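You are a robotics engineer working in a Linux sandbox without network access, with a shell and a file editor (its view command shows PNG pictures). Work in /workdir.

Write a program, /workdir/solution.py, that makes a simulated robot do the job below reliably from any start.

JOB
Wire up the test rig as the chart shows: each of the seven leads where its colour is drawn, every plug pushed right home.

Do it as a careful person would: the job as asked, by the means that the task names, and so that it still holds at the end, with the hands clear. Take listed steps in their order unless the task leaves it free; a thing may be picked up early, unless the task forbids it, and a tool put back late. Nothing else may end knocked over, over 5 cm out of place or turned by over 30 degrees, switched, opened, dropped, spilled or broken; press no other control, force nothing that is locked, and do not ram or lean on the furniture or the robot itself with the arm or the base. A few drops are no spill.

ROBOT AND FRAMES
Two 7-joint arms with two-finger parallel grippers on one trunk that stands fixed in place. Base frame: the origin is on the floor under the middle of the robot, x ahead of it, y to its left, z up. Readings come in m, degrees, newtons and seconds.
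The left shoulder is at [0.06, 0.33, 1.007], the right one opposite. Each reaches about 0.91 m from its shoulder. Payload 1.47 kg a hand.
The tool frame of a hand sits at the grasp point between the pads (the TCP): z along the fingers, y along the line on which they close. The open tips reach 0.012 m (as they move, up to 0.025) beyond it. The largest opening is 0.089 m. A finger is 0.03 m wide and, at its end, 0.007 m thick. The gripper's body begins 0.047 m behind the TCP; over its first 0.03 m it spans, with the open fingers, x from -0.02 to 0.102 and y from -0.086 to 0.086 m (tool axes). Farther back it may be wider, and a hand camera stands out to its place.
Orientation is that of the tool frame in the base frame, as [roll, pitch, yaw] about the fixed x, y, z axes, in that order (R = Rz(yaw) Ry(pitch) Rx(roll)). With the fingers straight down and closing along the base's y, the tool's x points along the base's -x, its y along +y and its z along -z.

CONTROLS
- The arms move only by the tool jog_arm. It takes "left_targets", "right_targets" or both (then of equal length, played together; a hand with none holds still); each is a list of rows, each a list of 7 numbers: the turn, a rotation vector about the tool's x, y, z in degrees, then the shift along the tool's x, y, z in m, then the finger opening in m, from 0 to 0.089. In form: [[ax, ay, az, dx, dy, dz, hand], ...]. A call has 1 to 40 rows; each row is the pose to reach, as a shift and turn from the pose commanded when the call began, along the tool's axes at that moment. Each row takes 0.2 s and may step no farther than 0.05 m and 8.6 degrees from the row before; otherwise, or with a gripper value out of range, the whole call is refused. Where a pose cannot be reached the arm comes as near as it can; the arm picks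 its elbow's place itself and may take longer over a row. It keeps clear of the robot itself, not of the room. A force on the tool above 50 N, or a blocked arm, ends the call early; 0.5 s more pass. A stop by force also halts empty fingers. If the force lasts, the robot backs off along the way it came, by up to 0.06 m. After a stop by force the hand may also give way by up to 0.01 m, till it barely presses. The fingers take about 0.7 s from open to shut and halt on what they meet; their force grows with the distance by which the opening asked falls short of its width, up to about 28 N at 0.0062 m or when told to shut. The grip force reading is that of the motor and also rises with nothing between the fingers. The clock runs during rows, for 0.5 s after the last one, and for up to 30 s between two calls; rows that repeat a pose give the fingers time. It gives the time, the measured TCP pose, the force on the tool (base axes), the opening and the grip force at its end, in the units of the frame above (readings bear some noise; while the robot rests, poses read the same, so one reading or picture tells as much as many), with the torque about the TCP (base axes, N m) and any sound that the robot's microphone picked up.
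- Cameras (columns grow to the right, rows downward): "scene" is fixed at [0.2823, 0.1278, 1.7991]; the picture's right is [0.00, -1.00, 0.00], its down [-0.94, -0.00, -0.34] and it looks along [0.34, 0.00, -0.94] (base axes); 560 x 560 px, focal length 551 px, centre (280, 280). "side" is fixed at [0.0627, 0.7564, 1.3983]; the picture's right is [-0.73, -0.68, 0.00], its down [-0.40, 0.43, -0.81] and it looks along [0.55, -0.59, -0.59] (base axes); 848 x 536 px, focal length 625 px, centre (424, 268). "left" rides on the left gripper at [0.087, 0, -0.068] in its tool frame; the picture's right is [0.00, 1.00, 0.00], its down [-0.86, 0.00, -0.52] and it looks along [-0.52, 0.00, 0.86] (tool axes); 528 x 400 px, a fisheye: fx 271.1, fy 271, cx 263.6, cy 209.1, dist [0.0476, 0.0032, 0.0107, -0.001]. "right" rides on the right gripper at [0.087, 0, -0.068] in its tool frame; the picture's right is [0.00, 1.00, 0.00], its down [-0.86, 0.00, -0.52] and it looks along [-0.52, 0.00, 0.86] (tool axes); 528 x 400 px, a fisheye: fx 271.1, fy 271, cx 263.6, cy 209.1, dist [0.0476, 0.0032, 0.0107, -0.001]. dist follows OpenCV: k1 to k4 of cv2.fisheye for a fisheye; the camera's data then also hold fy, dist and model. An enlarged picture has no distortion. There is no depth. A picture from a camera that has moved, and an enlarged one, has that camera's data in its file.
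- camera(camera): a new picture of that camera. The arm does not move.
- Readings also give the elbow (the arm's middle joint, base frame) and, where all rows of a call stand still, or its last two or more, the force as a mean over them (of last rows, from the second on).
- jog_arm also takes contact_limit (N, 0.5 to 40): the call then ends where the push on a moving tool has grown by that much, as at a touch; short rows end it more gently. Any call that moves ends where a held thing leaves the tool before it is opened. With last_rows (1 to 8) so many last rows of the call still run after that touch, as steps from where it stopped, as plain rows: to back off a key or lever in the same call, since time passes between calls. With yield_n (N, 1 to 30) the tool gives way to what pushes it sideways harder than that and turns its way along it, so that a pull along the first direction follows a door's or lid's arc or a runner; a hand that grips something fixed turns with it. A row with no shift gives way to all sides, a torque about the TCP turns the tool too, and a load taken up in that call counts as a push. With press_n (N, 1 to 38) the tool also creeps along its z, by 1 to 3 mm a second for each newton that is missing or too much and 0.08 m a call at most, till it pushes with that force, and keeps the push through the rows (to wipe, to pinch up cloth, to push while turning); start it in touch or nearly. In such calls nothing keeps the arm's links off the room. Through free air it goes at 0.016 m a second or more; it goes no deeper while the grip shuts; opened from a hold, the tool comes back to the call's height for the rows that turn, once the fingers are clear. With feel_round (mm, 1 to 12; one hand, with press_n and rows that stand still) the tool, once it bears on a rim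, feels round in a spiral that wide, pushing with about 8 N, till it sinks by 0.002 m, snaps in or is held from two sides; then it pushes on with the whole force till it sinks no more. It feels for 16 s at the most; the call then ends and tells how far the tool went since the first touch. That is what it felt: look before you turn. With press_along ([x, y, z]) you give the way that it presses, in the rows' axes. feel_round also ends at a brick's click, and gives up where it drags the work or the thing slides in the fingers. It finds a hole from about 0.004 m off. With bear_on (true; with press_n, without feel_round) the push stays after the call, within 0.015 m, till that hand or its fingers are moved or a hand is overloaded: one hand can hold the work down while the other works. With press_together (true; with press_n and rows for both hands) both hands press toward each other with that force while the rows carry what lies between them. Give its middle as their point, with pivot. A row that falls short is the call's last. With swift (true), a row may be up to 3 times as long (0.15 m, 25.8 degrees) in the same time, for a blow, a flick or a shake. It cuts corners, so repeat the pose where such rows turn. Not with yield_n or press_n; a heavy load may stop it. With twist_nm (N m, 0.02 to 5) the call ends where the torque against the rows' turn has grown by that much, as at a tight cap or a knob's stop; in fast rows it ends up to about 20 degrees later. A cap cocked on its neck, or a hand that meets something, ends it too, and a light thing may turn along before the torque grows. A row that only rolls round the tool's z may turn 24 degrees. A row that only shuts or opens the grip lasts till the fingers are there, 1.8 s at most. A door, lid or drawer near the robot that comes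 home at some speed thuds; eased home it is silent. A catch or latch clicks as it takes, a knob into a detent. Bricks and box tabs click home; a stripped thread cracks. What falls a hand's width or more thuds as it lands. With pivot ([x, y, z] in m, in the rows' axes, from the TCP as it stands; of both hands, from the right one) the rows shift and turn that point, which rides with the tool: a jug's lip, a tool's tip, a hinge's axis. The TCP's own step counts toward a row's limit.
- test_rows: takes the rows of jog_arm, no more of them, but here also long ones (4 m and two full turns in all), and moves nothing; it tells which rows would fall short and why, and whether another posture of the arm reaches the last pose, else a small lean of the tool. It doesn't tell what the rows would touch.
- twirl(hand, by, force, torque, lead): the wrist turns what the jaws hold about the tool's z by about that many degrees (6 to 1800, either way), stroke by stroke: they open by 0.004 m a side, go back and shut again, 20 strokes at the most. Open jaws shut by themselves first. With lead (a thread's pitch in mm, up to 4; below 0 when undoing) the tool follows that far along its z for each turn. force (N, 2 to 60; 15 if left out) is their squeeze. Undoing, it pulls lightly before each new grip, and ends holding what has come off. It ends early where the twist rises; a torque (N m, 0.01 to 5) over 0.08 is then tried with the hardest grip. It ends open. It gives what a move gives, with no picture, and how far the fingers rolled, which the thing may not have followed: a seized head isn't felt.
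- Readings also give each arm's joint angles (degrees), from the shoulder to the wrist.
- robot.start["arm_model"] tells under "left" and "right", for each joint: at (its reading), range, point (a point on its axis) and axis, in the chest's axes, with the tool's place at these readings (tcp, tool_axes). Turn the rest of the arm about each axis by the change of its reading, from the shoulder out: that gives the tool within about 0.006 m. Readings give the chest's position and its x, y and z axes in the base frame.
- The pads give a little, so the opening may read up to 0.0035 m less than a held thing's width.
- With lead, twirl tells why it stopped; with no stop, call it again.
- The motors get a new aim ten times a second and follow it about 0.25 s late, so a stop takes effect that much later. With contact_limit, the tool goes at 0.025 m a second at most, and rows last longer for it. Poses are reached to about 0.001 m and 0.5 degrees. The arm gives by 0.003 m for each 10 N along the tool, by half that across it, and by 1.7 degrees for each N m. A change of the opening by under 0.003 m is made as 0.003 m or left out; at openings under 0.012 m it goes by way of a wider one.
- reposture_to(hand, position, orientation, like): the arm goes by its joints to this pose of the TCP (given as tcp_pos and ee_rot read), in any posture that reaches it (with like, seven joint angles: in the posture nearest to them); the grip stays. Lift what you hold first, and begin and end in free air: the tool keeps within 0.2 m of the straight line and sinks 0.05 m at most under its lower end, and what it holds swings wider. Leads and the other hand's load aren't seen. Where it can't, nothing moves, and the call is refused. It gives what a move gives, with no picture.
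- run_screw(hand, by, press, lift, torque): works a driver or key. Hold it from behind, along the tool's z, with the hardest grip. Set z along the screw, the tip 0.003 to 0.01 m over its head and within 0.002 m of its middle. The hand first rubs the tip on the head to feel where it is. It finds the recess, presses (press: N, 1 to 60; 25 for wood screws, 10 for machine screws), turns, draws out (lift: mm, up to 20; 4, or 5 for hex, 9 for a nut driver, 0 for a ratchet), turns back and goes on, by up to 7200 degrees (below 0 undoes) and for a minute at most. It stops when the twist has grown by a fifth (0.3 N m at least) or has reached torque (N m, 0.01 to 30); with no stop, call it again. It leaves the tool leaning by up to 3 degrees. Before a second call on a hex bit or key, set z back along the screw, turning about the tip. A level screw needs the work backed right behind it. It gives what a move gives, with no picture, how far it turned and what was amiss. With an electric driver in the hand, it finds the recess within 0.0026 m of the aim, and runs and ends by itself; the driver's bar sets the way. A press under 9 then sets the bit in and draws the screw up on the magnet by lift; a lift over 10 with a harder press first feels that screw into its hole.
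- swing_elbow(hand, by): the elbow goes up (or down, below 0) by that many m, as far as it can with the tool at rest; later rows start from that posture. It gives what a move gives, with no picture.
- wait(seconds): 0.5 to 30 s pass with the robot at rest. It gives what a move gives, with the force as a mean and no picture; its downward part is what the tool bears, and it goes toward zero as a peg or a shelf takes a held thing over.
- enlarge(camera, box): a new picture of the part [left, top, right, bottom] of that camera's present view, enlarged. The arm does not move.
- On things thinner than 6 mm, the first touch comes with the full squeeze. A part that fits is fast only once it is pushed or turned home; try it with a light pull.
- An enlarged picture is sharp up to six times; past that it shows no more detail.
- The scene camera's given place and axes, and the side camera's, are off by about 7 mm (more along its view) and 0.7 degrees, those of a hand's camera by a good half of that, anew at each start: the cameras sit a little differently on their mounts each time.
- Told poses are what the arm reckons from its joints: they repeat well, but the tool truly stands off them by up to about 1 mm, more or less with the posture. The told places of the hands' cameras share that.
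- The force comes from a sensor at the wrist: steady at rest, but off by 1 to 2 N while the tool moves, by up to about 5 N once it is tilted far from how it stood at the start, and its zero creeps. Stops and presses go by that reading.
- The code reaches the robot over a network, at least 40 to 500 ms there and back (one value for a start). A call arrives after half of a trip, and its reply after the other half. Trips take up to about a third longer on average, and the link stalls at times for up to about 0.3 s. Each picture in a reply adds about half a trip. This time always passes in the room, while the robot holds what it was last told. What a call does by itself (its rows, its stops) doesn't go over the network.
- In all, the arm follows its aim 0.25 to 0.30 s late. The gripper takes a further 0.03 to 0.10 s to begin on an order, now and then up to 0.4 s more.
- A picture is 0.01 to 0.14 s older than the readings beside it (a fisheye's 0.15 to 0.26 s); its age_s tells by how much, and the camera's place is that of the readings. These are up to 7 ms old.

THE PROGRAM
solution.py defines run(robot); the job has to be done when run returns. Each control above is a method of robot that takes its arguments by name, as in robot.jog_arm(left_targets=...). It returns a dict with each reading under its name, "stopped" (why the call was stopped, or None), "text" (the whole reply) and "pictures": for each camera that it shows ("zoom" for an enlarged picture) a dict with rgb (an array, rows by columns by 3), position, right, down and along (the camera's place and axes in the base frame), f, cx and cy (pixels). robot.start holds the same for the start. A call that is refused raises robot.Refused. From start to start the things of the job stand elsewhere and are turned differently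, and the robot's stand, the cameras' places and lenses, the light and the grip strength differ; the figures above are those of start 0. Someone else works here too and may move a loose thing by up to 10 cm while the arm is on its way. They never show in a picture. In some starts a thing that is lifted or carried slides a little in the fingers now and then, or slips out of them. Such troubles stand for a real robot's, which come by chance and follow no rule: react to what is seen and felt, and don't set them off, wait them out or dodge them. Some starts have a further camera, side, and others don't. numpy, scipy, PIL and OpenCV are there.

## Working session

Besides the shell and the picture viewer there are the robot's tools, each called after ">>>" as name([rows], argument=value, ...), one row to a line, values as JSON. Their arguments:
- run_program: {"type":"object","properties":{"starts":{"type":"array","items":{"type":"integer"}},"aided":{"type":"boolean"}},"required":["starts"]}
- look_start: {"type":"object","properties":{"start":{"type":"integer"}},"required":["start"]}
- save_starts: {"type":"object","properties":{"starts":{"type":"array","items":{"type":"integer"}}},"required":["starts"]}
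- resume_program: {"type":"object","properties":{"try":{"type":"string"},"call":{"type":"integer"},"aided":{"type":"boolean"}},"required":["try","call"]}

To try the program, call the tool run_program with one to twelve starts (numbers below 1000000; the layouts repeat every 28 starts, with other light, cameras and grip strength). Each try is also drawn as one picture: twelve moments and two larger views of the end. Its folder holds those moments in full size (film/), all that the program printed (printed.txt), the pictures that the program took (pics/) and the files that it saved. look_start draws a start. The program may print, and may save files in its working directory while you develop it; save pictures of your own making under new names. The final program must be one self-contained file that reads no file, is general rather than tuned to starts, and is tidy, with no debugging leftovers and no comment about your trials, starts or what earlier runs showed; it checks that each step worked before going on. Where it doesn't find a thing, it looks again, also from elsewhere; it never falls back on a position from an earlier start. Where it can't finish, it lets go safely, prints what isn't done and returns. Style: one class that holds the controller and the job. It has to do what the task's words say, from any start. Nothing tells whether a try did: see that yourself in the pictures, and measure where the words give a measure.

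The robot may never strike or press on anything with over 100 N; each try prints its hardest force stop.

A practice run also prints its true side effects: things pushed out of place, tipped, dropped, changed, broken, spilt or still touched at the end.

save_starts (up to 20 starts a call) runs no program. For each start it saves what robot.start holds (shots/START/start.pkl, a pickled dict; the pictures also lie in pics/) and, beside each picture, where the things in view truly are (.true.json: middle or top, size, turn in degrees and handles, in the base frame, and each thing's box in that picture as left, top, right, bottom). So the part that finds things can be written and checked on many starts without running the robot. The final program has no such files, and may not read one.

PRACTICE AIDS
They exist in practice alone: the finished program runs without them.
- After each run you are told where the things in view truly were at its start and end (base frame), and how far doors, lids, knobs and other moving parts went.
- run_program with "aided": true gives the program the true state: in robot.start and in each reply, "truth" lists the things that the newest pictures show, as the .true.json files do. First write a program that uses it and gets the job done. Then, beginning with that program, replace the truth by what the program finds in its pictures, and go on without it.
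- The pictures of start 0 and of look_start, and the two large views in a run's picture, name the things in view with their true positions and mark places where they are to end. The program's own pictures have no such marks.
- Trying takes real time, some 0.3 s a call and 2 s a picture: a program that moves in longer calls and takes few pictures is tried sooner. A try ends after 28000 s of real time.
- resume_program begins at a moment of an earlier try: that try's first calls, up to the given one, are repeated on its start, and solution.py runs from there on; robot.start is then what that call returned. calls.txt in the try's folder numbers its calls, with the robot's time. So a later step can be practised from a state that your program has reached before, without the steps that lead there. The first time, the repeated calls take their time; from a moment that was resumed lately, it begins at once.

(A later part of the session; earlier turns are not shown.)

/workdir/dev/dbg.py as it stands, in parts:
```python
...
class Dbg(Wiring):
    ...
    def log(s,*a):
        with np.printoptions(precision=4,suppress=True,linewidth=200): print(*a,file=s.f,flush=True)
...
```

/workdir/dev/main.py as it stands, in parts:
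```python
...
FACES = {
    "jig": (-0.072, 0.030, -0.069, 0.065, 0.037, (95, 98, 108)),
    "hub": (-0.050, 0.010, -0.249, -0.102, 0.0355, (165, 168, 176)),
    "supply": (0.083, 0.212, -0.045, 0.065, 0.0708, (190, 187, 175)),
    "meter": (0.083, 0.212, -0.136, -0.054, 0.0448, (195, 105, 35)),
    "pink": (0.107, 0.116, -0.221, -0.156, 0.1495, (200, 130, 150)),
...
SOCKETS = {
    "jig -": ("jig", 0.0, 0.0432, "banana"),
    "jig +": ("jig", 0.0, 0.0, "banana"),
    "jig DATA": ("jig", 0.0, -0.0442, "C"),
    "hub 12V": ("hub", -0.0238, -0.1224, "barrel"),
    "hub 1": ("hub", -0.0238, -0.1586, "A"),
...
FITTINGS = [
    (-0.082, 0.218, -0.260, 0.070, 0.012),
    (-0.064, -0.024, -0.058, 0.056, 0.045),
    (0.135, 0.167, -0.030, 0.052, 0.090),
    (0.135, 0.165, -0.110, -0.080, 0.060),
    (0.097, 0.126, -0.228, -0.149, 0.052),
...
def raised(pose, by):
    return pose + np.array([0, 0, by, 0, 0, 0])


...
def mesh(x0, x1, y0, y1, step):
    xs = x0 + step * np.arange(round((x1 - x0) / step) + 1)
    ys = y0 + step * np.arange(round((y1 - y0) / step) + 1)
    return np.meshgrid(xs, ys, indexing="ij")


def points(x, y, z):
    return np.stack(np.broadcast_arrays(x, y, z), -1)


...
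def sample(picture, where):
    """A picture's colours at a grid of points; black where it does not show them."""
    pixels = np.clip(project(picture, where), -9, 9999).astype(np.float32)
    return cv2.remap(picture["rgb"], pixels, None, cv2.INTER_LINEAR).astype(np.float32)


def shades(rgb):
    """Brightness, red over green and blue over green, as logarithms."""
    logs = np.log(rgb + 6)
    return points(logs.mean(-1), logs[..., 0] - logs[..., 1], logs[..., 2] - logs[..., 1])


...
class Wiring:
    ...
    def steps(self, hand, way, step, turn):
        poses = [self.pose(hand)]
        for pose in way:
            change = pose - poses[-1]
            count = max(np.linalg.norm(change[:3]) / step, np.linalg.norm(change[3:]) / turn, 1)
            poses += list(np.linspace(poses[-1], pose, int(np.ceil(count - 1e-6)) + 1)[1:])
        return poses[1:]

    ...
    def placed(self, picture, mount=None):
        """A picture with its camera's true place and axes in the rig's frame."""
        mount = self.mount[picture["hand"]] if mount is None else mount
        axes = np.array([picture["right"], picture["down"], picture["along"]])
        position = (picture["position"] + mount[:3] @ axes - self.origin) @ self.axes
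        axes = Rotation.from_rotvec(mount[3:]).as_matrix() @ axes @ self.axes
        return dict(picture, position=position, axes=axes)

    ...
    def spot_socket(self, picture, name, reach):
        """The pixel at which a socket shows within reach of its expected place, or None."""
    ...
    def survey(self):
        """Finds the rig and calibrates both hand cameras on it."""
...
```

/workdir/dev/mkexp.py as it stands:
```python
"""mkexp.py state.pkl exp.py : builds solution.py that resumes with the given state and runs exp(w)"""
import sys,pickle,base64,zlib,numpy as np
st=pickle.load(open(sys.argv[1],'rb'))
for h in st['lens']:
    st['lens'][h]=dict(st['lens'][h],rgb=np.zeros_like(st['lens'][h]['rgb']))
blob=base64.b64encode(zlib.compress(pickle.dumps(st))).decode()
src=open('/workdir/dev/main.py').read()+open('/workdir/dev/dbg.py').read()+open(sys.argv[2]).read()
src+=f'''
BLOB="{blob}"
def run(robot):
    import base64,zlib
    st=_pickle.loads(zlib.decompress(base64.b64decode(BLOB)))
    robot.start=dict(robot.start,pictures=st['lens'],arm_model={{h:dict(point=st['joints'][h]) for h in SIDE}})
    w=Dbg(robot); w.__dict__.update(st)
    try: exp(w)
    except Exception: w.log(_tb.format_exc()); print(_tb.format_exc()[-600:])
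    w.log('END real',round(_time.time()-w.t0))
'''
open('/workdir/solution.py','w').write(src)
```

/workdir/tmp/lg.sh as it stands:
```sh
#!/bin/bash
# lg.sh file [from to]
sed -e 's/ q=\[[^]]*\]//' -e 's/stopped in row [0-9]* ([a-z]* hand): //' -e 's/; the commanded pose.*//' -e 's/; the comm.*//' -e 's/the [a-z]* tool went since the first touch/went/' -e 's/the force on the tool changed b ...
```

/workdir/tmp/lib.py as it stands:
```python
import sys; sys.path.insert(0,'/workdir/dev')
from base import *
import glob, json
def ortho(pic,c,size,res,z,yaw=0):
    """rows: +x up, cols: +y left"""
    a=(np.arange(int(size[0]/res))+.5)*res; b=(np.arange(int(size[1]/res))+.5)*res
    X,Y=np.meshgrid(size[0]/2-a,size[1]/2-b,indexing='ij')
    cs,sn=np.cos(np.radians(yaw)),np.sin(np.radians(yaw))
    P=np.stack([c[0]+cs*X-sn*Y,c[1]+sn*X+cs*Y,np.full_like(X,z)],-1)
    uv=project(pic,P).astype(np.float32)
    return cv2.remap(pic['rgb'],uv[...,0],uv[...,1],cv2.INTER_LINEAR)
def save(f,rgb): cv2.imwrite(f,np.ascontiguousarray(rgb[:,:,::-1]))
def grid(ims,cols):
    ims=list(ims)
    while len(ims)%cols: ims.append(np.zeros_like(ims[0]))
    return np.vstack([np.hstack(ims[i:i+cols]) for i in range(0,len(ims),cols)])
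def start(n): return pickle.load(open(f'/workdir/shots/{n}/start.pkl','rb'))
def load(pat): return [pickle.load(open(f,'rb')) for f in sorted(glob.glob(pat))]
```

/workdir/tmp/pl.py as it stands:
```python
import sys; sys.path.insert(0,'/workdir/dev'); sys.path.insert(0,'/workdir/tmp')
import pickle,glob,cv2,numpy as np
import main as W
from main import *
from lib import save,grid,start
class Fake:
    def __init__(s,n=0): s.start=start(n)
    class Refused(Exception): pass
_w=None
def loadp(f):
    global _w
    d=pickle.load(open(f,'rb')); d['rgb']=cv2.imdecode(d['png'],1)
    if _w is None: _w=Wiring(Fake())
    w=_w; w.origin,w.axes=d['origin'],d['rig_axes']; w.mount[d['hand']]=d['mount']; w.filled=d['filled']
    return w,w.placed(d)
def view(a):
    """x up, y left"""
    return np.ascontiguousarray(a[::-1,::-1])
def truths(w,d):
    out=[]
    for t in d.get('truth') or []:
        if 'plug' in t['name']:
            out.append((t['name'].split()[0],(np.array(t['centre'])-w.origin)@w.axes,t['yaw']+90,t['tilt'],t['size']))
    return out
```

View /workdir/tmp/a.png

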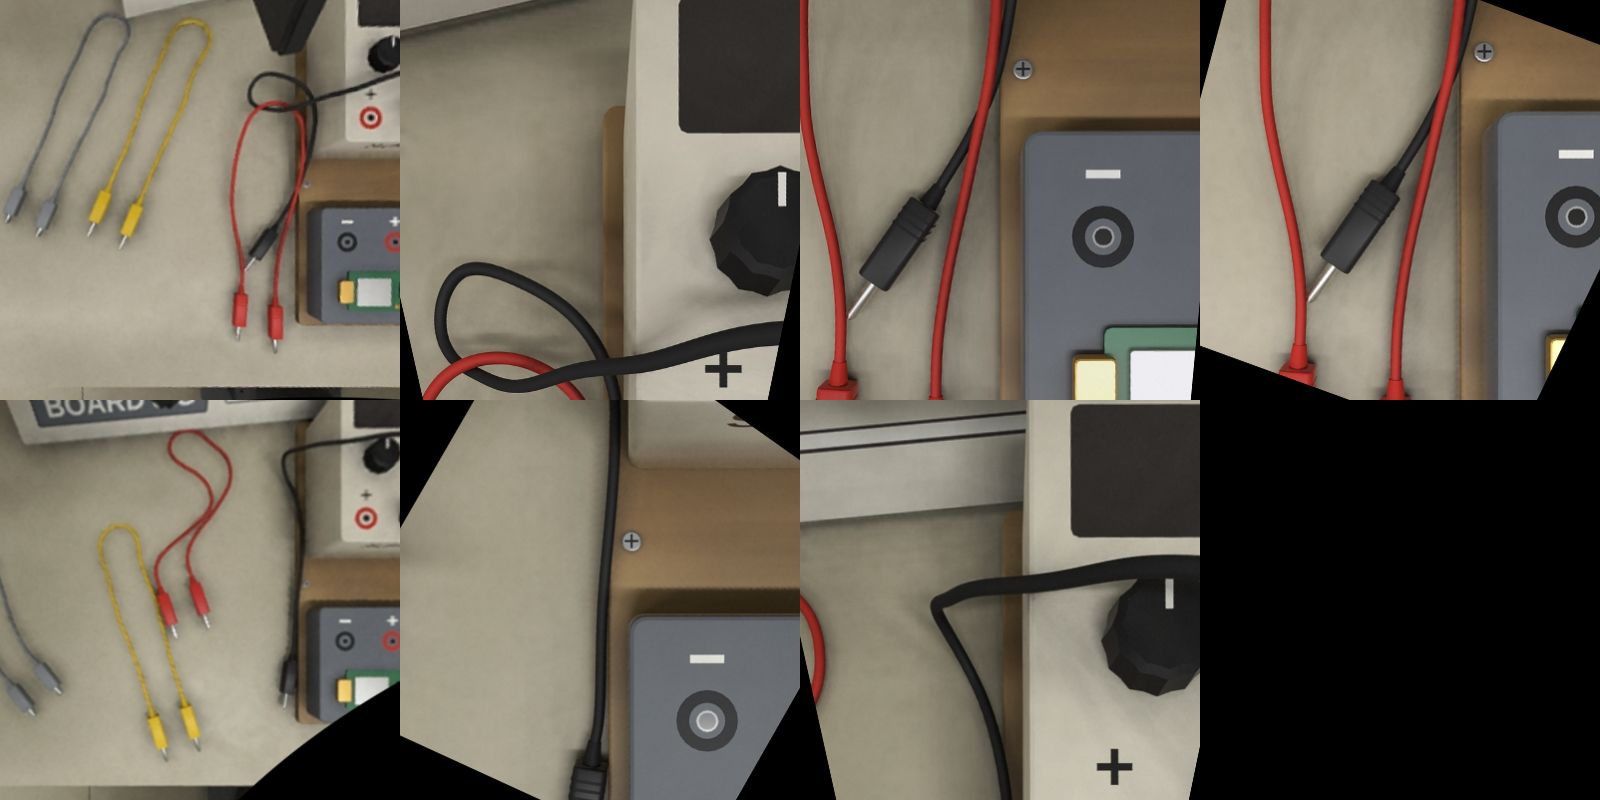

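```bash
cd /workdir; W=200 tmp/lg.sh runs/012_start2/log.txt 328 350 | cut -c1-140; cat > tmp/t5.py <<'E'
from pl import *
ims=[]
for n in (1,4):
  fs=sorted(glob.glob(f'runs/012_start{n}/p*survey.pkl'))
  x,y=mesh(-0.11,0.25,-0.29,0.10,0.0005)
  st=[]
  for f in fs:
    w,p=loadp(f); im=sample(p,points(x,y,0.012)); im[im.sum(-1)==0]=np.nan
    st.append(im/np.nanmedian(im)*130)
  im=np.nan_to_num(np.nanmedian(st,0)).clip(0,255).astype(np.uint8)
  for x0,x1,y0,y1,*_ in FITTINGS[:1]:
    a=lambda X,Y:(int(round((Y+0.29)/0.0005)),int(round((X+0.11)/0.0005)))
    cv2.rectangle(im,a(x0,y0),a(x1,y1),(0,255,0),1)
  ims.append(view(im))
  s=shades(np.nan_to_num(np.nanmedian(st,0))); wood=s[...,1]-s[...,2]
  for name,prof,co in (('left',wood[(x[:,0]>0.035)&(x[:,0]<0.07)].mean(0),y[0]),('front',wood[:,(y[0]>-0.098)&(y[0]<-0.075)].mean(1),x[:,0])):
    g=np.gradient(ndimage.gaussian_filter1d(prof,1.5)); print(n,name,co[g.argmax()],co[g.argmin()])
save('tmp/a.png',grid(ims,2))
E
python tmp/t5.py 2>&1 | grep -v Warn
```

```text
  cannot follow [ -0.1     0.175   0.    225.    -20.      0.   ]
  cannot follow [ -0.1208   0.148    0.0042 210.       8.       0.    ]
  cannot follow [ -0.1    0.16   0.   225.   -20.     0.  ]
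  cannot follow [ -0.0865   0.1868   0.0103 240.      20.       0.    ]
  cannot follow [ -0.0694   0.1697   0.0103 255.      20.       0.    ]
  cannot follow [ -0.117    0.173    0.0042 225.       8.       0.    ]
  cannot follow [ -0.117    0.158    0.0042 225.       8.       0.    ]
  cannot follow [ -0.107    0.1629   0.     240.     -20.       0.    ]
  cannot follow [ -0.0951   0.1979   0.0042 225.       8.       0.    ]
  cannot follow [ -0.11     0.1727   0.     240.      -8.       0.    ]
  cannot follow [ -0.1078   0.1702   0.0103 225.      20.       0.    ]
  cannot follow [ -0.088    0.1542   0.0042 240.       8.       0.    ]
  cannot follow [ -0.117    0.188    0.0042 225.       8.       0.    ]
  cannot follow [ -0.066    0.1658   0.0103 240.      20.       0.    ]
  cannot follow [ -0.1198   0.1552   0.0103 225.      20.       0.    ]
  cannot follow [ -0.078    0.1658   0.0103 240.      20.       0.    ]
  cannot follow [ -0.1198   0.1402   0.0103 225.      20.       0.    ]
  cannot follow [ -0.0796   0.1765   0.     255.     -20.       0.    ]
  cannot follow [ -0.076    0.1542   0.0042 240.       8.       0.    ]
  cannot follow [ -0.0979   0.1351   0.     225.     -20.       0.    ]
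  cannot follow [ -0.0942   0.1518   0.0042 255.       8.       0.    ]
  cannot follow [ -0.078    0.1808   0.0103 240.      20.       0.    ]
  cannot follow [ -0.1062   0.1518   0.0042 255.       8.       0.    ]
1 left -0.25449999999999995 0.07
1 front 0.22500000000000003 0.19
4 left 0.09900000000000003 0.07750000000000001
4 front 0.17800000000000005 0.195
```

View /workdir/tmp/a.png

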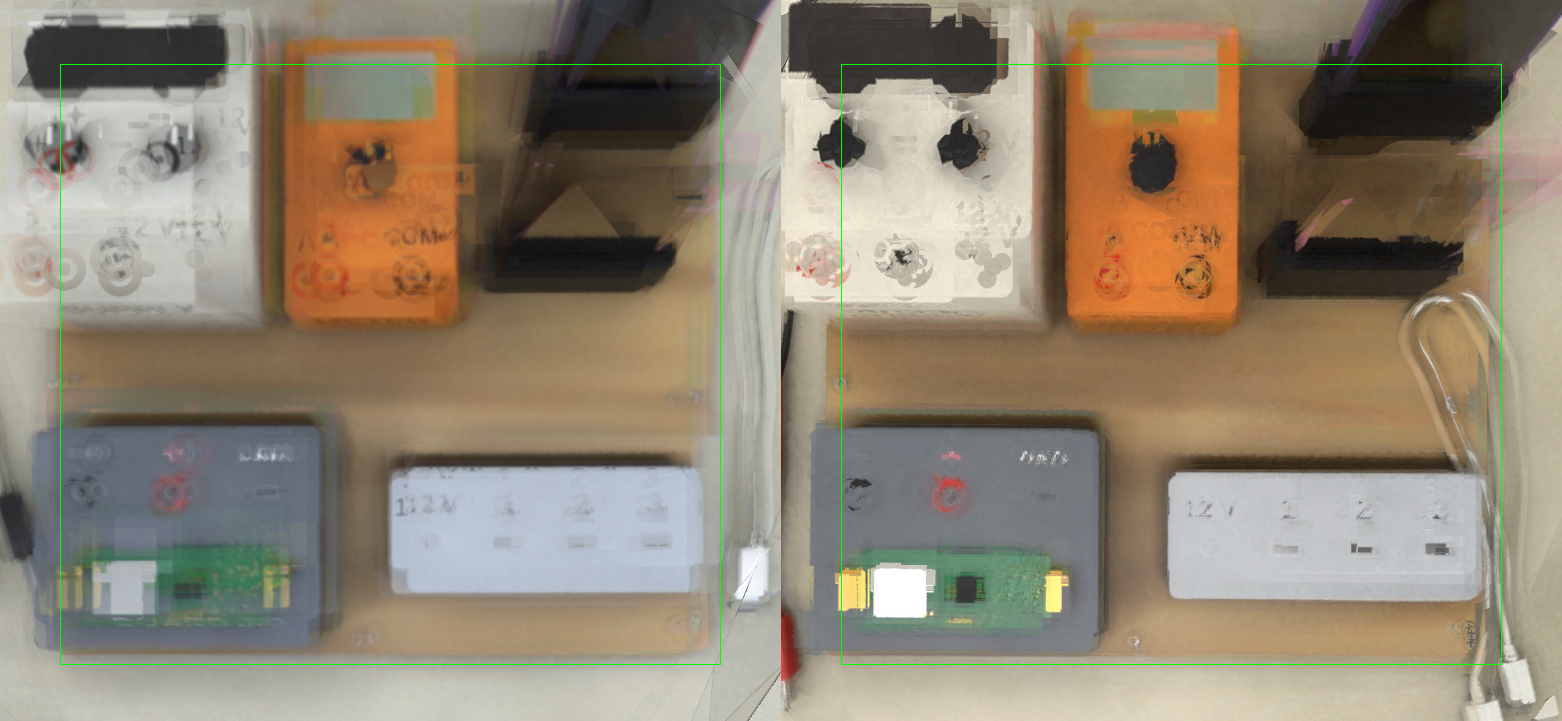

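```bash
cd /workdir; cat > tmp/t5.py <<'E'
from pl import *
import warnings; warnings.simplefilter('ignore')
ims=[]
for n in (1,4,2):
  fs=sorted(glob.glob(f'runs/012_start{n}/p*survey.pkl')); S=pickle.load(open(sorted(glob.glob(f'runs/012_start{n}/state*'))[0],'rb'))
  ps=[]
  for f in fs:
    w,p=loadp(f); w.origin,w.axes,w.mount=S['origin'],S['axes'],S['mount']; d=pickle.load(open(f,'rb')); d['rgb']=p['rgb']; ps.append(w.placed(d))
  x,y=mesh(-0.11,0.25,-0.29,0.10,0.0005)
  def stack(z,x,y):
    st=[]
    for p in ps:
      im=sample(p,points(x,y,z)); im[im.sum(-1)==0]=np.nan
      st.append(im/np.nanmedian(im)*130)
    return np.array(st)
  xs,ys=mesh(-0.075,-0.060,-0.09,-0.07,0.0003)
  print([(z,round(float(np.nanmean(np.nanstd(stack(z/1e3,xs,ys),0))),1)) for z in (6,8,10,12,14,16)])
  st=stack(0.012,x,y)
  im=np.nan_to_num(np.nanmedian(st,0)).clip(0,255).astype(np.uint8)
  for x0,x1,y0,y1,*_ in FITTINGS[:1]+[FACES['jig'],FACES['hub']]:
    a=lambda X,Y:(int(round((Y+0.29)/0.0005)),int(round((X+0.11)/0.0005)))
    cv2.rectangle(im,a(x0,y0),a(x1,y1),(0,255,0),1)
  ims.append(view(im))
save('tmp/a.png',grid(ims[:2],2))
E
python tmp/t5.py 2>&1 | grep -v Warn
```

```text
[(6, 13.3), (8, 14.1), (10, 14.9), (12, 16.0), (14, 17.0), (16, 18.7)]
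[(6, 11.8), (8, 13.0), (10, 13.9), (12, 14.9), (14, 16.1), (16, 16.7)]
[(6, 8.0), (8, 7.7), (10, 8.1), (12, 8.3), (14, 9.4), (16, 11.0)]
```

View /workdir/tmp/a.png

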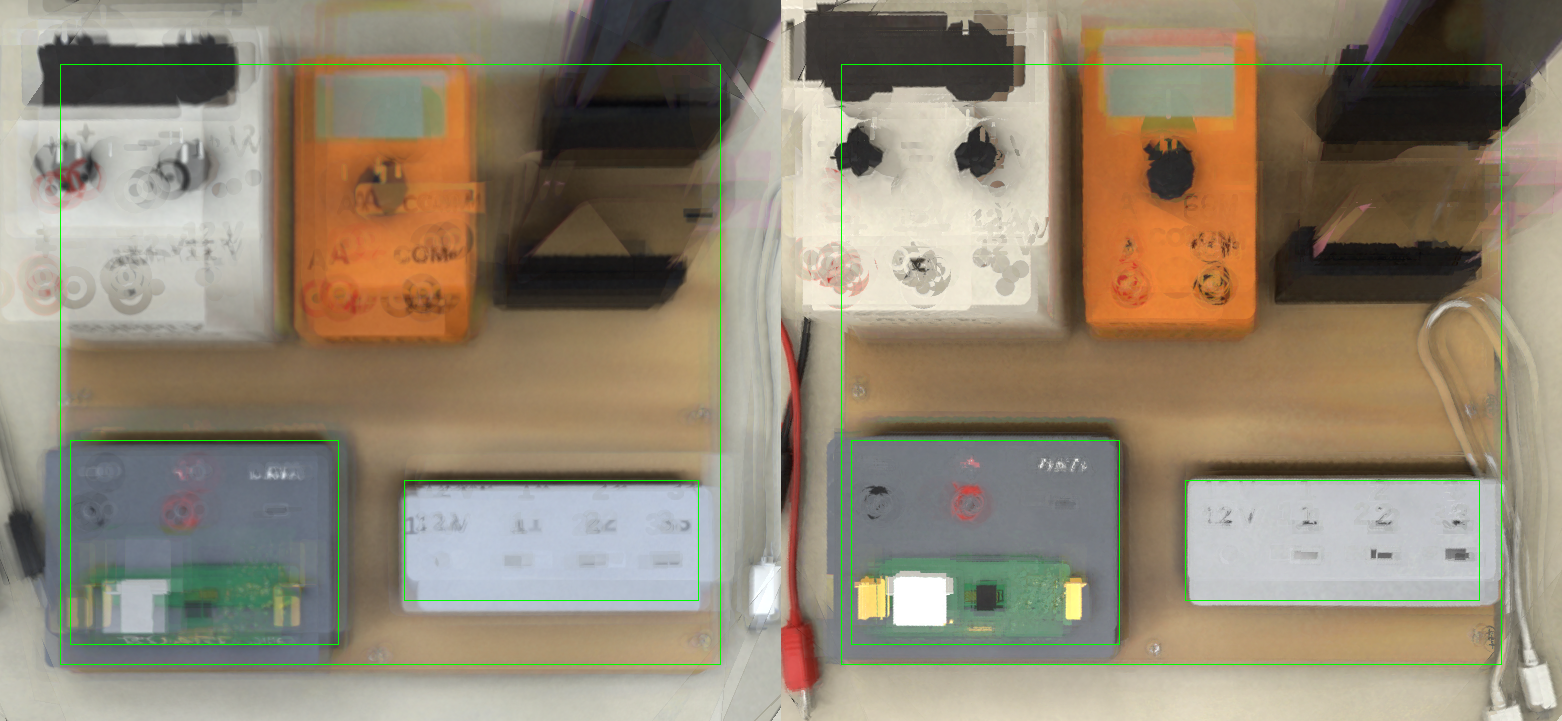

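```bash
cd /workdir; grep -h RIG runs/012_start*/log.txt | cut -c1-200; cat > tmp/t6.py <<'E'
from pl import *
import warnings; warnings.simplefilter('ignore')
rows=[]
for n in (4,2,1):
  fs=sorted(glob.glob(f'runs/012_start{n}/p*survey.pkl')); S=pickle.load(open(sorted(glob.glob(f'runs/012_start{n}/state*'))[0],'rb'))
  ps=[]
  for f in fs:
    w,p=loadp(f); w.origin,w.axes,w.mount=S['origin'],S['axes'],S['mount']; d=pickle.load(open(f,'rb')); d['rgb']=p['rgb']; ps.append(w.placed(d))
  for c in ((-0.075,-0.087),(0.052,0.061),(0.045,-0.25)):
    res=[]
    for z in range(0,22,2):
      xs,ys=mesh(c[0]-0.007,c[0]+0.007,c[1]-0.007,c[1]+0.007,0.0003)
      st=np.array([shades(sample(p,points(xs,ys,z/1e3))) for p in ps]); st=st[...,2]-st[...,1]
      st-=st.mean((1,2),keepdims=True); st/=st.std((1,2),keepdims=True)+1e-6
      res.append(round(float((st.mean(0)**2).mean()),2))
    print(n,c,res)
  if n!=1:
    xs,ys=mesh(-0.095,-0.055,-0.11,-0.07,0.0003)
    rows+= [view(sample(p,points(xs,ys,0.012)).astype(np.uint8)) for p in ps][:8]+[np.zeros((134,134,3),np.uint8)]*(8-len(ps))
    print(np.round([p['position'] for p in ps],2).tolist())
save('tmp/a.png',grid(rows,8))
E
python tmp/t6.py
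```

```text
RIG [0.5679 0.181  0.7519] -0.12514088298336995 {'left': array([-0.0033, -0.0017,  0.0021, -0.0004, -0.0021,  0.0014]), 'right': array([ 0.0015,  0.0038, -0.0014, -0.0009,  0.006 , -0.0028])}
RIG [0.5172 0.2342 0.7499] -0.027381677026314707 {'left': array([-0.0014,  0.0038, -0.005 ,  0.0039,  0.0075, -0.0003]), 'right': array([ 0.0052,  0.0006,  0.0002, -0.0014, -0.0021,  0.0005])}
RIG [0.6174 0.1824 0.7498] 0.10317806427712117 {'left': array([-0.0013, -0.0012,  0.0048, -0.0022,  0.0035, -0.0029]), 'right': array([-0.0046,  0.0019, -0.0004,  0.0003, -0.0003,  0.0033])}
RIG [0.4669 0.1817 0.7498] -0.3282383199520352 {'left': array([-0.0001,  0.0002,  0.0059,  0.0003, -0.011 , -0.0006]), 'right': array([-0.0007,  0.0021, -0.0075,  0.0024, -0.0011, -0.0038])}
4 (-0.075, -0.087) [0.41, 0.49, 0.58, 0.62, 0.59, 0.49, 0.37, 0.27, 0.2, 0.19, 0.21]
4 (0.052, 0.061) [0.27, 0.32, 0.36, 0.39, 0.42, 0.41, 0.38, 0.34, 0.3, 0.27, 0.25]
4 (0.045, -0.25) [0.19, 0.21, 0.23, 0.25, 0.27, 0.29, 0.29, 0.28, 0.26, 0.23, 0.22]
[[-0.16, -0.1, 0.35], [0.01, -0.15, 0.36], [0.06, -0.11, 0.36], [0.04, -0.29, 0.36], [0.01, -0.11, 0.36], [-0.17, -0.1, 0.36], [0.01, -0.05, 0.36], [0.06, -0.09, 0.36], [0.02, -0.07, 0.36]]
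2 (-0.075, -0.087) [0.31, 0.33, 0.34, 0.37, 0.4, 0.42, 0.43, 0.44, 0.42, 0.38, 0.32]
2 (0.052, 0.061) [0.52, 0.46, 0.45, 0.47, 0.47, 0.52, 0.58, 0.61, 0.58, 0.5, 0.4]
2 (0.045, -0.25) [0.38, 0.42, 0.45, 0.45, 0.45, 0.45, 0.46, 0.43, 0.34, 0.28, 0.25]
[[-0.17, -0.09, 0.36], [-0.09, -0.26, 0.36], [0.06, -0.1, 0.36], [-0.11, -0.12, 0.36], [-0.18, -0.09, 0.36], [-0.21, -0.05, 0.36]]
1 (-0.075, -0.087) [0.14, 0.15, 0.17, 0.21, 0.24, 0.26, 0.26, 0.24, 0.22, 0.2, 0.18]
1 (0.052, 0.061) [0.41, 0.39, 0.33, 0.26, 0.22, 0.21, 0.25, 0.31, 0.34, 0.36, 0.36]
1 (0.045, -0.25) [0.24, 0.23, 0.23, 0.23, 0.26, 0.29, 0.31, 0.32, 0.32, 0.3, 0.3]
```

```bash
cd /workdir; cat > tmp/t7.py <<'E'
from pl import *
for n in (1,4):
  fs=sorted(glob.glob(f'runs/012_start{n}/p*survey.pkl')); S=pickle.load(open(sorted(glob.glob(f'runs/012_start{n}/state*'))[0],'rb'))
  print(n,[k[:8] for k in SOCKETS])
  for f in fs:
    w,p=loadp(f); w.origin,w.axes,w.mount=S['origin'],S['axes'],S['mount']; d=pickle.load(open(f,'rb')); d['rgb']=p['rgb']; p=w.placed(d)
    out=[]
    for name in SOCKETS:
        px=w.spot_socket(p,name,0.006)
        if px is None: out.append('    .    '); continue
        ray=np.array([(px[0]-p['cx'])/p['f'],(px[1]-p['cy'])/p['f'],1])@p['axes']; s=w.sockets[name]
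        e=(p['position']+ray*(s[2]-p['position'][2])/ray[2]-s)*1e3
        out.append(f'{e[0]:4.1f},{e[1]:4.1f}')
    print(d['hand'][0],f"{d['pose'][3]:4.0f}",' '.join(out),d.get('age_s'))
E
python tmp/t7.py
```

```text
1 ['jig -', 'jig +', 'jig DATA', 'hub 12V', 'hub 1', 'hub 2', 'hub 3', 'supply +', 'supply -', 'supply 1', 'meter A', 'meter CO', 'pink pho', 'purple p']
l    0 -0.2,-0.3  0.0,-0.0  0.3,-0.0 -0.0, 0.3 -0.0, 0.3 -0.0, 0.3 -0.0, 0.3 -0.5,-0.3 -0.5,-0.0  0.0, 0.0 -0.2, 0.0 -0.3, 0.3 -0.8, 0.5 -0.8, 0.5 0.224
l   50 -4.5,-3.5 -4.5,-2.7 -4.3,-1.7 -4.0,-0.5 -3.8,-0.0 -3.8, 0.5 -3.5, 1.2 -6.0,-4.0 -6.0,-3.2 -6.0,-2.2 -6.0,-1.2 -6.0,-0.5     .         .     0.25
l  125     .      0.0,-6.0     .         .         .         .      0.5,-3.7     .     -2.0,-6.0 -2.0,-6.0 -1.7,-5.8 -1.7,-5.0 -2.3,-2.7     .     0.244
l   85     .     -4.0,-6.0 -3.8,-5.5 -3.0,-4.3 -3.0,-3.5 -2.8,-2.8 -2.5,-1.8     .     -6.0,-6.0 -6.0,-6.0 -5.8,-4.7 -5.5,-3.7 -6.0,-3.0     .     0.238
l   10 -4.0, 0.5 -3.8, 1.2 -3.5, 2.0 -3.0, 3.3 -2.7, 3.8 -2.5, 4.5 -2.5, 5.3 -5.5, 0.2 -5.5, 0.7 -5.3, 1.5 -5.3, 2.7 -5.3, 3.5 -6.0, 5.3     .     0.241
r   -0  0.8,-5.5  0.5,-5.2  0.5,-5.2 -0.0,-5.0 -0.3,-5.0 -0.3,-5.3 -0.3,-5.3  0.5,-5.7  0.5,-5.7  1.0,-5.5  0.5,-5.7  0.5,-5.7 -0.0,-5.7     .     0.253
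r -125 -5.2, 4.0 -5.2, 4.0     .         .         .     -4.5, 3.5 -4.5, 4.0 -5.0, 3.8 -4.7, 3.8 -4.7, 3.5 -5.0, 3.8 -5.0, 3.8 -4.2, 3.5     .     0.234
r  -10 -1.0,-6.0 -1.2,-5.8 -1.0,-5.8 -2.0,-5.5 -2.0,-5.5 -2.2,-5.5 -2.2,-5.5 -1.5,-6.0 -1.5,-6.0 -1.2,-6.0 -1.5,-6.0 -1.7,-6.0     .         .     0.238
4 ['jig -', 'jig +', 'jig DATA', 'hub 12V', 'hub 1', 'hub 2', 'hub 3', 'supply +', 'supply -', 'supply 1', 'meter A', 'meter CO', 'pink pho', 'purple p']
l    0  0.3,-0.3  0.3,-0.0  0.5,-0.0 -0.0,-0.0  0.2,-0.0  0.2,-0.3  0.2,-0.0  0.3,-0.0  0.3,-0.0  0.8, 0.2  0.5,-0.0  0.5,-0.0  0.2,-0.3  1.0,-0.2 0.185
l   50  1.5,-2.1  1.3,-2.3  1.3,-2.5  0.3,-3.7  0.3,-4.2  0.0,-4.7  0.0,-5.5  2.8,-1.1  2.8,-1.3  2.8,-1.8  2.8,-3.0  2.8,-3.5  3.0,-4.7     .     0.195
l  125  3.2, 3.2  3.2, 2.5  3.2, 1.7     .         .         .      2.7,-1.8  5.0, 4.2  5.0, 3.2  5.0, 2.5  5.0, 1.0  5.0, 0.2  4.2,-3.0     .     0.178
l   85  4.5,-1.8  4.3,-2.0  3.8,-1.8  3.0,-3.0  2.8,-3.3  2.3,-3.3  2.0,-3.5  5.3,-0.8  5.0,-1.0  4.8,-1.0  4.8,-2.3  4.3,-2.8  3.5,-2.8     .     0.197
l   10 -1.2,-1.8 -1.3,-2.0 -1.5,-2.3 -2.3,-3.8 -2.5,-4.5 -2.5,-5.3 -2.8,-6.0  0.0,-1.3  0.0,-1.5  0.3,-1.8  0.0,-3.0 -0.0,-3.8  1.2,-5.0     .     0.183
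r    0 -1.0,-3.7 -0.7,-2.2 -0.5,-1.0 -0.3, 0.5 -0.0, 1.3 -0.0, 2.0  0.2, 2.7 -4.5,-4.0 -4.2,-2.7 -3.7,-1.7 -3.0,-0.5 -3.0, 0.5 -6.0, 3.5     .     0.206
r  -50  0.2,-2.7  0.2,-1.5  0.5,-0.2  0.7, 1.3  1.0, 2.0  1.0, 2.5  1.0, 3.3 -2.5,-2.7 -2.5,-1.5 -2.3,-0.5 -2.0, 0.5 -2.0, 1.5 -2.5, 5.3     .     0.195
r -125  1.0,-3.0  1.0,-2.0     .         .         .      2.5, 2.5  2.5, 3.5 -1.5,-3.3 -1.5,-2.2 -1.2,-1.2 -1.2, 0.3 -1.0, 1.3 -1.2, 4.0     .     0.208
r  -40 -0.2,-2.5  0.0,-1.2  0.0, 0.0  0.5, 1.5  0.5, 2.2  0.5, 3.0  0.8, 3.7 -3.0,-2.7 -3.0,-1.5 -2.7,-0.5 -2.5, 0.7 -2.5, 1.7 -2.7, 5.5     .     0.22
```

```bash
cd /workdir; sed -i "s/S\['axes'\],S\['mount'\]/S['axes'],dict(S['mount'])/" tmp/t5.py tmp/t6.py tmp/t7.py; python tmp/t7.py | head -10; python tmp/t6.py | grep -v "^\[\["; python tmp/t5.py
```

```text
1 ['jig -', 'jig +', 'jig DATA', 'hub 12V', 'hub 1', 'hub 2', 'hub 3', 'supply +', 'supply -', 'supply 1', 'meter A', 'meter CO', 'pink pho', 'purple p']
l    0 -0.2,-0.3  0.0,-0.0  0.3,-0.0 -0.0, 0.3 -0.0, 0.3 -0.0, 0.3 -0.0, 0.3 -0.5,-0.3 -0.5,-0.0  0.0, 0.0 -0.2, 0.0 -0.3, 0.3 -0.8, 0.5 -0.8, 0.5 0.224
l   50  0.2,-0.5  0.2,-0.2  0.2,-0.2 -0.0,-0.3 -0.0,-0.3 -0.0,-0.3 -0.0,-0.3  0.3,-0.2  0.3,-0.2  0.5, 0.0  0.5,-0.2  0.2,-0.2  0.0,-0.5     .     0.25
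l  125  0.0,-0.1  0.0,-0.0     .         .         .         .      0.0, 0.0 -0.2, 0.2 -0.2,-0.0 -0.2,-0.0  0.0,-0.0 -0.2,-0.0 -0.8,-0.7     .     0.244
l   85 -0.0,-0.2 -0.0,-0.2 -0.3, 0.0 -0.3,-0.3 -0.3,-0.3 -0.3,-0.3 -0.3,-0.0 -0.2, 0.3 -0.2, 0.3 -0.2, 0.5 -0.0, 0.3 -0.3, 0.0 -0.5, 0.0     .     0.238
l   10  0.2,-0.3  0.2,-0.0  0.2, 0.0  0.3, 0.0  0.3,-0.2  0.3, 0.0  0.3, 0.0 -0.0,-0.0  0.2,-0.0  0.2,-0.0  0.2,-0.0  0.2, 0.0  0.2, 0.0     .     0.241
r   -0  0.8, 0.5  0.8, 0.5  0.8, 0.8  0.2, 0.7  0.2, 0.7  0.2, 0.7 -0.0, 0.7  0.8, 0.3  0.8, 0.3  1.0, 0.5  0.8, 0.3  0.5, 0.3  0.2, 0.3     .     0.253
r -125 -0.7, 0.5 -0.5, 0.3     .         .         .      0.3, 0.0  0.3, 0.5 -0.5, 0.3 -0.2, 0.3 -0.2, 0.3 -0.2, 0.3 -0.2, 0.5  0.3, 0.0     .     0.234
r  -10 -0.0,-0.3  0.0,-0.0  0.0,-0.0 -0.7, 0.2 -0.7, 0.3 -0.7, 0.3 -0.7, 0.3 -0.5,-0.8 -0.5,-0.5  0.0,-0.3 -0.2,-0.3 -0.5,-0.3     .         .     0.238
4 ['jig -', 'jig +', 'jig DATA', 'hub 12V', 'hub 1', 'hub 2', 'hub 3', 'supply +', 'supply -', 'supply 1', 'meter A', 'meter CO', 'pink pho', 'purple p']
4 (-0.075, -0.087) [0.44, 0.53, 0.65, 0.79, 0.9, 0.94, 0.88, 0.73, 0.57, 0.44, 0.38]
4 (0.052, 0.061) [0.46, 0.51, 0.57, 0.65, 0.74, 0.81, 0.83, 0.73, 0.58, 0.45, 0.38]
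4 (0.045, -0.25) [0.4, 0.48, 0.6, 0.73, 0.86, 0.93, 0.87, 0.74, 0.59, 0.48, 0.44]
2 (-0.075, -0.087) [0.41, 0.51, 0.64, 0.79, 0.91, 0.96, 0.88, 0.72, 0.56, 0.43, 0.36]
2 (0.052, 0.061) [0.43, 0.44, 0.45, 0.51, 0.58, 0.66, 0.7, 0.65, 0.52, 0.39, 0.32]
2 (0.045, -0.25) [0.34, 0.46, 0.6, 0.74, 0.86, 0.93, 0.94, 0.85, 0.67, 0.53, 0.49]
1 (-0.075, -0.087) [0.36, 0.46, 0.61, 0.77, 0.91, 0.95, 0.88, 0.71, 0.53, 0.41, 0.37]
1 (0.052, 0.061) [0.39, 0.41, 0.44, 0.5, 0.58, 0.65, 0.68, 0.62, 0.48, 0.34, 0.25]
1 (0.045, -0.25) [0.43, 0.54, 0.67, 0.82, 0.92, 0.9, 0.77, 0.59, 0.43, 0.35, 0.35]
[(6, 6.2), (8, 6.3), (10, 6.8), (12, 8.3), (14, 9.8), (16, 11.2)]
[(6, 7.9), (8, 8.4), (10, 9.3), (12, 11.1), (14, 12.8), (16, 14.1)]
[(6, 6.9), (8, 6.7), (10, 7.4), (12, 9.4), (14, 11.5), (16, 13.4)]
```

View /workdir/tmp/a.png

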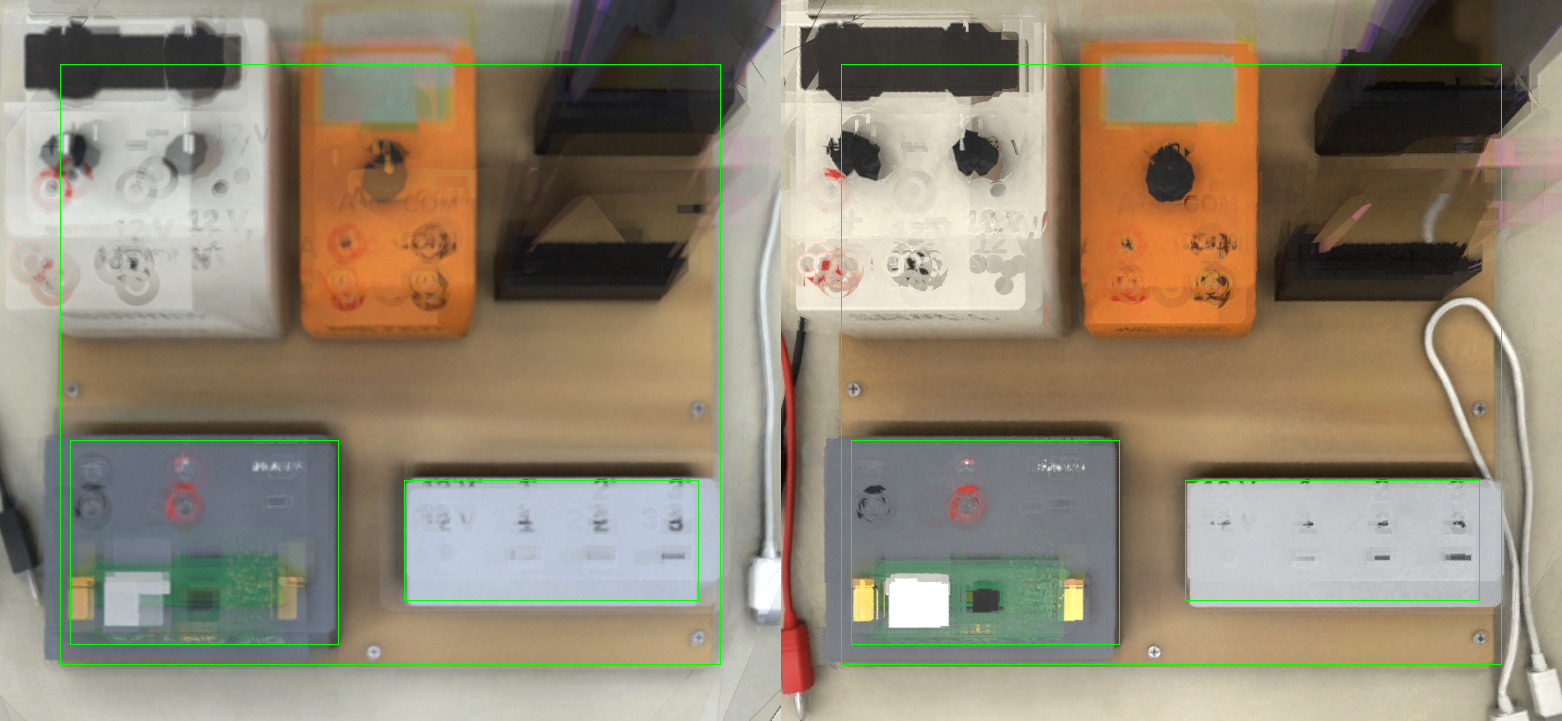

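```bash
cd /workdir; grep -n "cannot follow" runs/012_start2/log.txt | sed -n '7,22p' | cut -c1-100; sed -n 60,127p dev/base.py; python - <<'E'
import pickle,numpy as np
s=pickle.load(open('/workdir/shots/0/start.pkl','rb'))
m=s['arm_model']['left']
for k in m: print(k,np.round(m[k],3).tolist() if not isinstance(m[k],str) else m[k])
E
```

```text
308:  cannot follow [ -0.1113   0.1535   0.     210.      -8.       0.    ]
309:  cannot follow [ -0.1113   0.1385   0.     210.      -8.       0.    ]
310:  cannot follow [ -0.1061   0.1565   0.     210.     -20.       0.    ]
311:  cannot follow [ -0.0972   0.1808   0.     225.      -8.       0.    ]
312:  cannot follow [ -0.0852   0.1658   0.     225.      -8.       0.    ]
313:  cannot follow [ -0.0972   0.1658   0.     225.      -8.       0.    ]
314:  cannot follow [ -0.1092   0.1808   0.     225.      -8.       0.    ]
315:  cannot follow [ -0.0555   0.1839   0.     240.     -20.       0.    ]
316:  cannot follow [ -0.1092   0.1958   0.     225.      -8.       0.    ]
317:  cannot follow [ -0.1065   0.1637   0.     240.      -8.       0.    ]
318:  cannot follow [ -0.0725   0.1753   0.0042 240.       8.       0.    ]
319:  cannot follow [ -0.0538   0.1832   0.     255.     -20.       0.    ]
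320:  cannot follow [ -0.0794   0.1624   0.     255.      -8.       0.    ]
321:  cannot follow [ -0.0778   0.1682   0.     255.     -20.       0.    ]
322:  cannot follow [ -0.1034   0.1474   0.     255.      -8.       0.    ]
323:  cannot follow [ -0.1121   0.153    0.     210.     -20.       0.    ]
    def cam(s,c,tag=None):
        r=s.r.camera(camera=c); return s.keep(tag or c,r['pictures'][c])
    def zoom(s,c,box,tag=None):
        r=s.r.enlarge(camera=c,box=[int(b) for b in box]); return s.keep(tag or 'z'+c,r['pictures']['zoom'])
    def zoom_at(s,c,P,half,tag=None):
        if c in('left','right'):
            pic=dict(s.r.start['pictures'][c]) if c in s.r.start.get('pictures',{}) else dict(f=271.1,fy=271.0,cx=263.6,cy=209.1,dist=np.array([0.0476,0.0032,0.0107,-0.001]),model='fisheye')
            p,R=s.pose(c)
            pic.update(position=p+R@[0.087,0,-0.068],right=R@[0,1,0],down=R@[-0.855,0,-0.518],along=R@[-0.518,0,0.855])
            W,H=528,400
        else:
            pic=s.fixed(c); H,W=pic['rgb'].shape[:2]
        u,v=project(pic,np.array([P]))[0]
        hw=half*W/H
        u=np.clip(u,hw,W-hw); v=np.clip(v,half,H-half)
        return s.zoom(c,[u-hw,v-half,u+hw,v+half],tag)
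    def fixed(s,c):
        if not hasattr(s,'_f'): s._f=dict(s.r.start.get('pictures',{}))
        if c not in s._f: s._f[c]=s.r.camera(camera=c)['pictures'][c]
        return s._f[c]
def project(pic,P):
    A=np.array([pic['right'],pic['down'],pic['along']]); q=(np.asarray(P,float)-pic['position'])@A.T
    if pic.get('model')=='fisheye':
        r=np.hypot(q[...,0],q[...,1]); th=np.arctan2(r,q[...,2]); k=pic['dist']
        td=th*(1+k[0]*th**2+k[1]*th**4+k[2]*th**6+k[3]*th**8); sc=td/np.maximum(r,1e-12)
    else: sc=1/q[...,2]
    return np.stack([pic['cx']+pic['f']*q[...,0]*sc,pic['cy']+pic.get('fy',pic['f'])*q[...,1]*sc],-1)
def ray(pic,uv):
    uv=np.asarray(uv,float); x=(uv[...,0]-pic['cx'])/pic['f']; y=(uv[...,1]-pic['cy'])/pic.get('fy',pic['f'])
    if pic.get('model')=='fisheye':
        td=np.hypot(x,y); th=td.copy(); k=pic['dist']
        for _ in range(12): th=td/(1+k[0]*th**2+k[1]*th**4+k[2]*th**6+k[3]*th**8)
        sc=np.sin(th)/np.maximum(td,1e-12); q=np.stack([x*sc,y*sc,np.cos(th)],-1)
    else: q=np.stack([x,y,np.ones_like(x)],-1); q/=np.linalg.norm(q,axis=-1,keepdims=True)
    return q@np.array([pic['right'],pic['down'],pic['along']])
def onplane(pic,uv,z):
    d=ray(pic,uv); return pic['position']+d*((z-pic['position'][2])/d[...,2])[...,None]
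def triang(pics,uvs):
    A=np.zeros((3,3));b=np.zeros(3)
    for p,uv in zip(pics,uvs):
        d=unit(ray(p,np.array(uv,float))); M=np.eye(3)-np.outer(d,d); A+=M; b+=M@p['position']
    return np.linalg.solve(A,b)
class Arm:
    def __init__(s,m,chest):
        s.q0=np.radians(m['at']); s.lim=np.radians(m['range']); s.pt=np.array(m['point'])+chest
        s.ax=np.array([unit(a) for a in m['axis']]); s.tcp=np.array(m['tcp'])+chest
        s.R0=Rot.from_matrix(np.array(m['tool_axes']).T).as_matrix()
        s.K=np.array([[[0,-a[2],a[1]],[a[2],0,-a[0]],[-a[1],a[0],0]] for a in s.ax]); s.K2=s.K@s.K
    def fk(s,q):
        d=q-s.q0; Rs=np.eye(3)+np.sin(d)[:,None,None]*s.K+(1-np.cos(d))[:,None,None]*s.K2
        R=np.eye(3); t=np.zeros(3); pts=np.zeros((7,3)); axs=np.zeros((7,3))
        for i in range(7):
            pts[i]=R@s.pt[i]+t; axs[i]=R@s.ax[i]; R=R@Rs[i]; t=pts[i]-R@s.pt[i]
        return R@s.tcp+t,R@s.R0,pts,axs
    def ik(s,p,R,q,margin=np.radians(4),it=80):
        q=np.array(q,float); lo=s.lim[:,0]+margin; hi=s.lim[:,1]-margin
        for _ in range(it):
            p1,R1,pts,axs=s.fk(q)
            e=np.r_[p-p1,0.3*Rot.from_matrix(R@R1.T).as_rotvec()]
            if e@e<1e-8: return q,True
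            J=np.vstack([np.cross(axs,p1-pts).T,0.3*axs.T])
            for _ in range(2):
                dq=J.T@np.linalg.solve(J@J.T+1e-4*np.eye(6),e)
                st=((q<=lo+1e-9)&(dq<0))|((q>=hi-1e-9)&(dq>0))
                if not st.any(): break
                J[:,st]=0
            q=np.clip(q+dq*min(1,0.4/max(1e-9,np.abs(dq).max())),lo,hi)
        return q,False
at [61.05, -32.55, -23.3, 120.62, -12.36, 89.78, -138.98]
range [[-175.0, 175.0], [-116.0, 118.0], [-175.0, 175.0], [-3.0, 181.0], [-175.0, 175.0], [-95.0, 178.0], [-175.0, 175.0]]
point [[0.06, 0.33, 0.0], [0.06, 0.33, 0.0], [-0.016, 0.468, 0.247], [0.022, 0.442, 0.273], [0.291, 0.229, 0.347], [0.291, 0.229, 0.347], [0.348, 0.179, 0.25]]
axis [[0.0, 0.0, -1.0], [0.875, 0.484, 0.0], [0.26, -0.471, -0.843], [0.642, 0.736, -0.213], [-0.753, 0.658, 0.004], [0.658, 0.753, 0.001], [-0.001, -0.001, 1.0]]Traceback (most recent call last):
  File "<stdin>", line 4, in <module>
    return _wrapfunc(a, 'round', decimals=decimals, out=out)
    return _wrapit(obj, method, *args, **kwds)
    result = getattr(arr, method)(*args, **kwds)
numpy._core._exceptions._UFuncOutputCastingError: Cannot cast ufunc 'multiply' output from dtype('float64') to dtype('bool') with casting rule 'same_kind'
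```

```bash
cd /workdir; cat > dev/x2.py <<'E'
def exp(w):
    import re
    h='left'; w.gap[h]=0; w.yaw[h]=0
    out={}
    def ask(way,step=0.25,turn=40):
        poses=w.steps(h,way,step,turn)[:40]
        try: return poses,w.robot.test_rows(**w.rows(h,poses))['text']
        except w.robot.Refused as e: return poses,'REF '+str(e)
    g=np.array([0.017,0.229,0,167,-8,0]); put=np.array([-0.1113,0.1535,0,210,-8,0])
    p,t=ask([raised(g,0.06),g,raised(g,0.04),raised(put,0.04),put]); w.log(np.round(p,2),t)
    for x in (0.36,0.44,0.52,0.60,0.68):
      for y in (0.15,0.3,0.45,0.58):
        for lean in (-57,-20,-8,8,25):
          c=(np.array([x,y,0.75])-w.origin)@w.axes
          for d in (-1,1):
            way=[np.array([*c,yaw,lean,0]) for yaw in (range(50,-110,-10) if d<0 else range(50,350,10))]
            p,t=ask([np.array([*c[:2],0.1,50,lean,0])]+way)
            out[x,y,lean,d]=(np.array(p),t)
    _pickle.dump(out,open('reach.pkl','wb'))
E
python dev/mkexp.py runs/012_start2/state_0028.pkl dev/x2.py
```

```text
(no output)
```

>>> resume_program(try="012_start2", call=54)

```text
start 2: the program ran to its end; ended at 182 s after 201 calls; force stops 0; side effects: tr black lead b is still touched; picture: runs/014_start2/film.png
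truly, at the start (base frame, m): black lead middle [0.762, 0.334, 0.754]; black plug middle [0.634, 0.315, 0.756], turned -74.0 degrees; black plug middle [0.644, 0.282, 0.756], turned -74.0 degrees; red lead middle [0.664, 0.348, 0.757]; red plug middle [0.538, 0.371, 0.756], turned -95.0 degrees; red plug middle [0.535, 0.337, 0.756], turned -95.0 degrees; yellow lead middle [0.741, 0.401, 0.753]; yellow plug middle [0.621, 0.45, 0.756], turned -104.0 degrees; yellow plug middle [0.613, 0.417, 0.756], turned -104.0 degrees; grey lead middle [0.745, 0.547, 0.753]; grey plug middle [0.62, 0.531, 0.756], turned -75.0 degrees; grey plug middle [0.629, 0.498, 0.756], turned -75.0 degrees; white lead middle [0.731, -0.154, 0.752]; white plug middle [0.622, -0.091, 0.754], turned -112.0 degrees; white plug middle [0.609, -0.123, 0.754], turned -112.0 degrees; blue lead middle [0.641, -0.09, 0.759]
truly, at the end (base frame, m): black lead middle [0.752, 0.261, 0.814]; black plug middle [0.612, 0.328, 0.756], turned -105.0 degrees; black plug middle [0.718, 0.194, 0.851], turned -90.0 degrees; red lead middle [0.664, 0.354, 0.754]; red plug middle [0.538, 0.371, 0.756], turned -95.0 degrees; red plug middle [0.535, 0.338, 0.756], turned -90.0 degrees; yellow lead middle [0.741, 0.401, 0.753]; yellow plug middle [0.621, 0.45, 0.756], turned -104.0 degrees; yellow plug middle [0.613, 0.417, 0.756], turned -104.0 degrees; grey lead middle [0.745, 0.547, 0.753]; grey plug middle [0.62, 0.531, 0.756], turned -75.0 degrees; grey plug middle [0.629, 0.498, 0.756], turned -75.0 degrees; white lead middle [0.731, -0.154, 0.752]; white plug middle [0.622, -0.091, 0.754], turned -112.0 degrees; white plug middle [0.609, -0.123, 0.754], turned -112.0 degrees; blue lead middle [0.641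, -0.09, 0.759]
```

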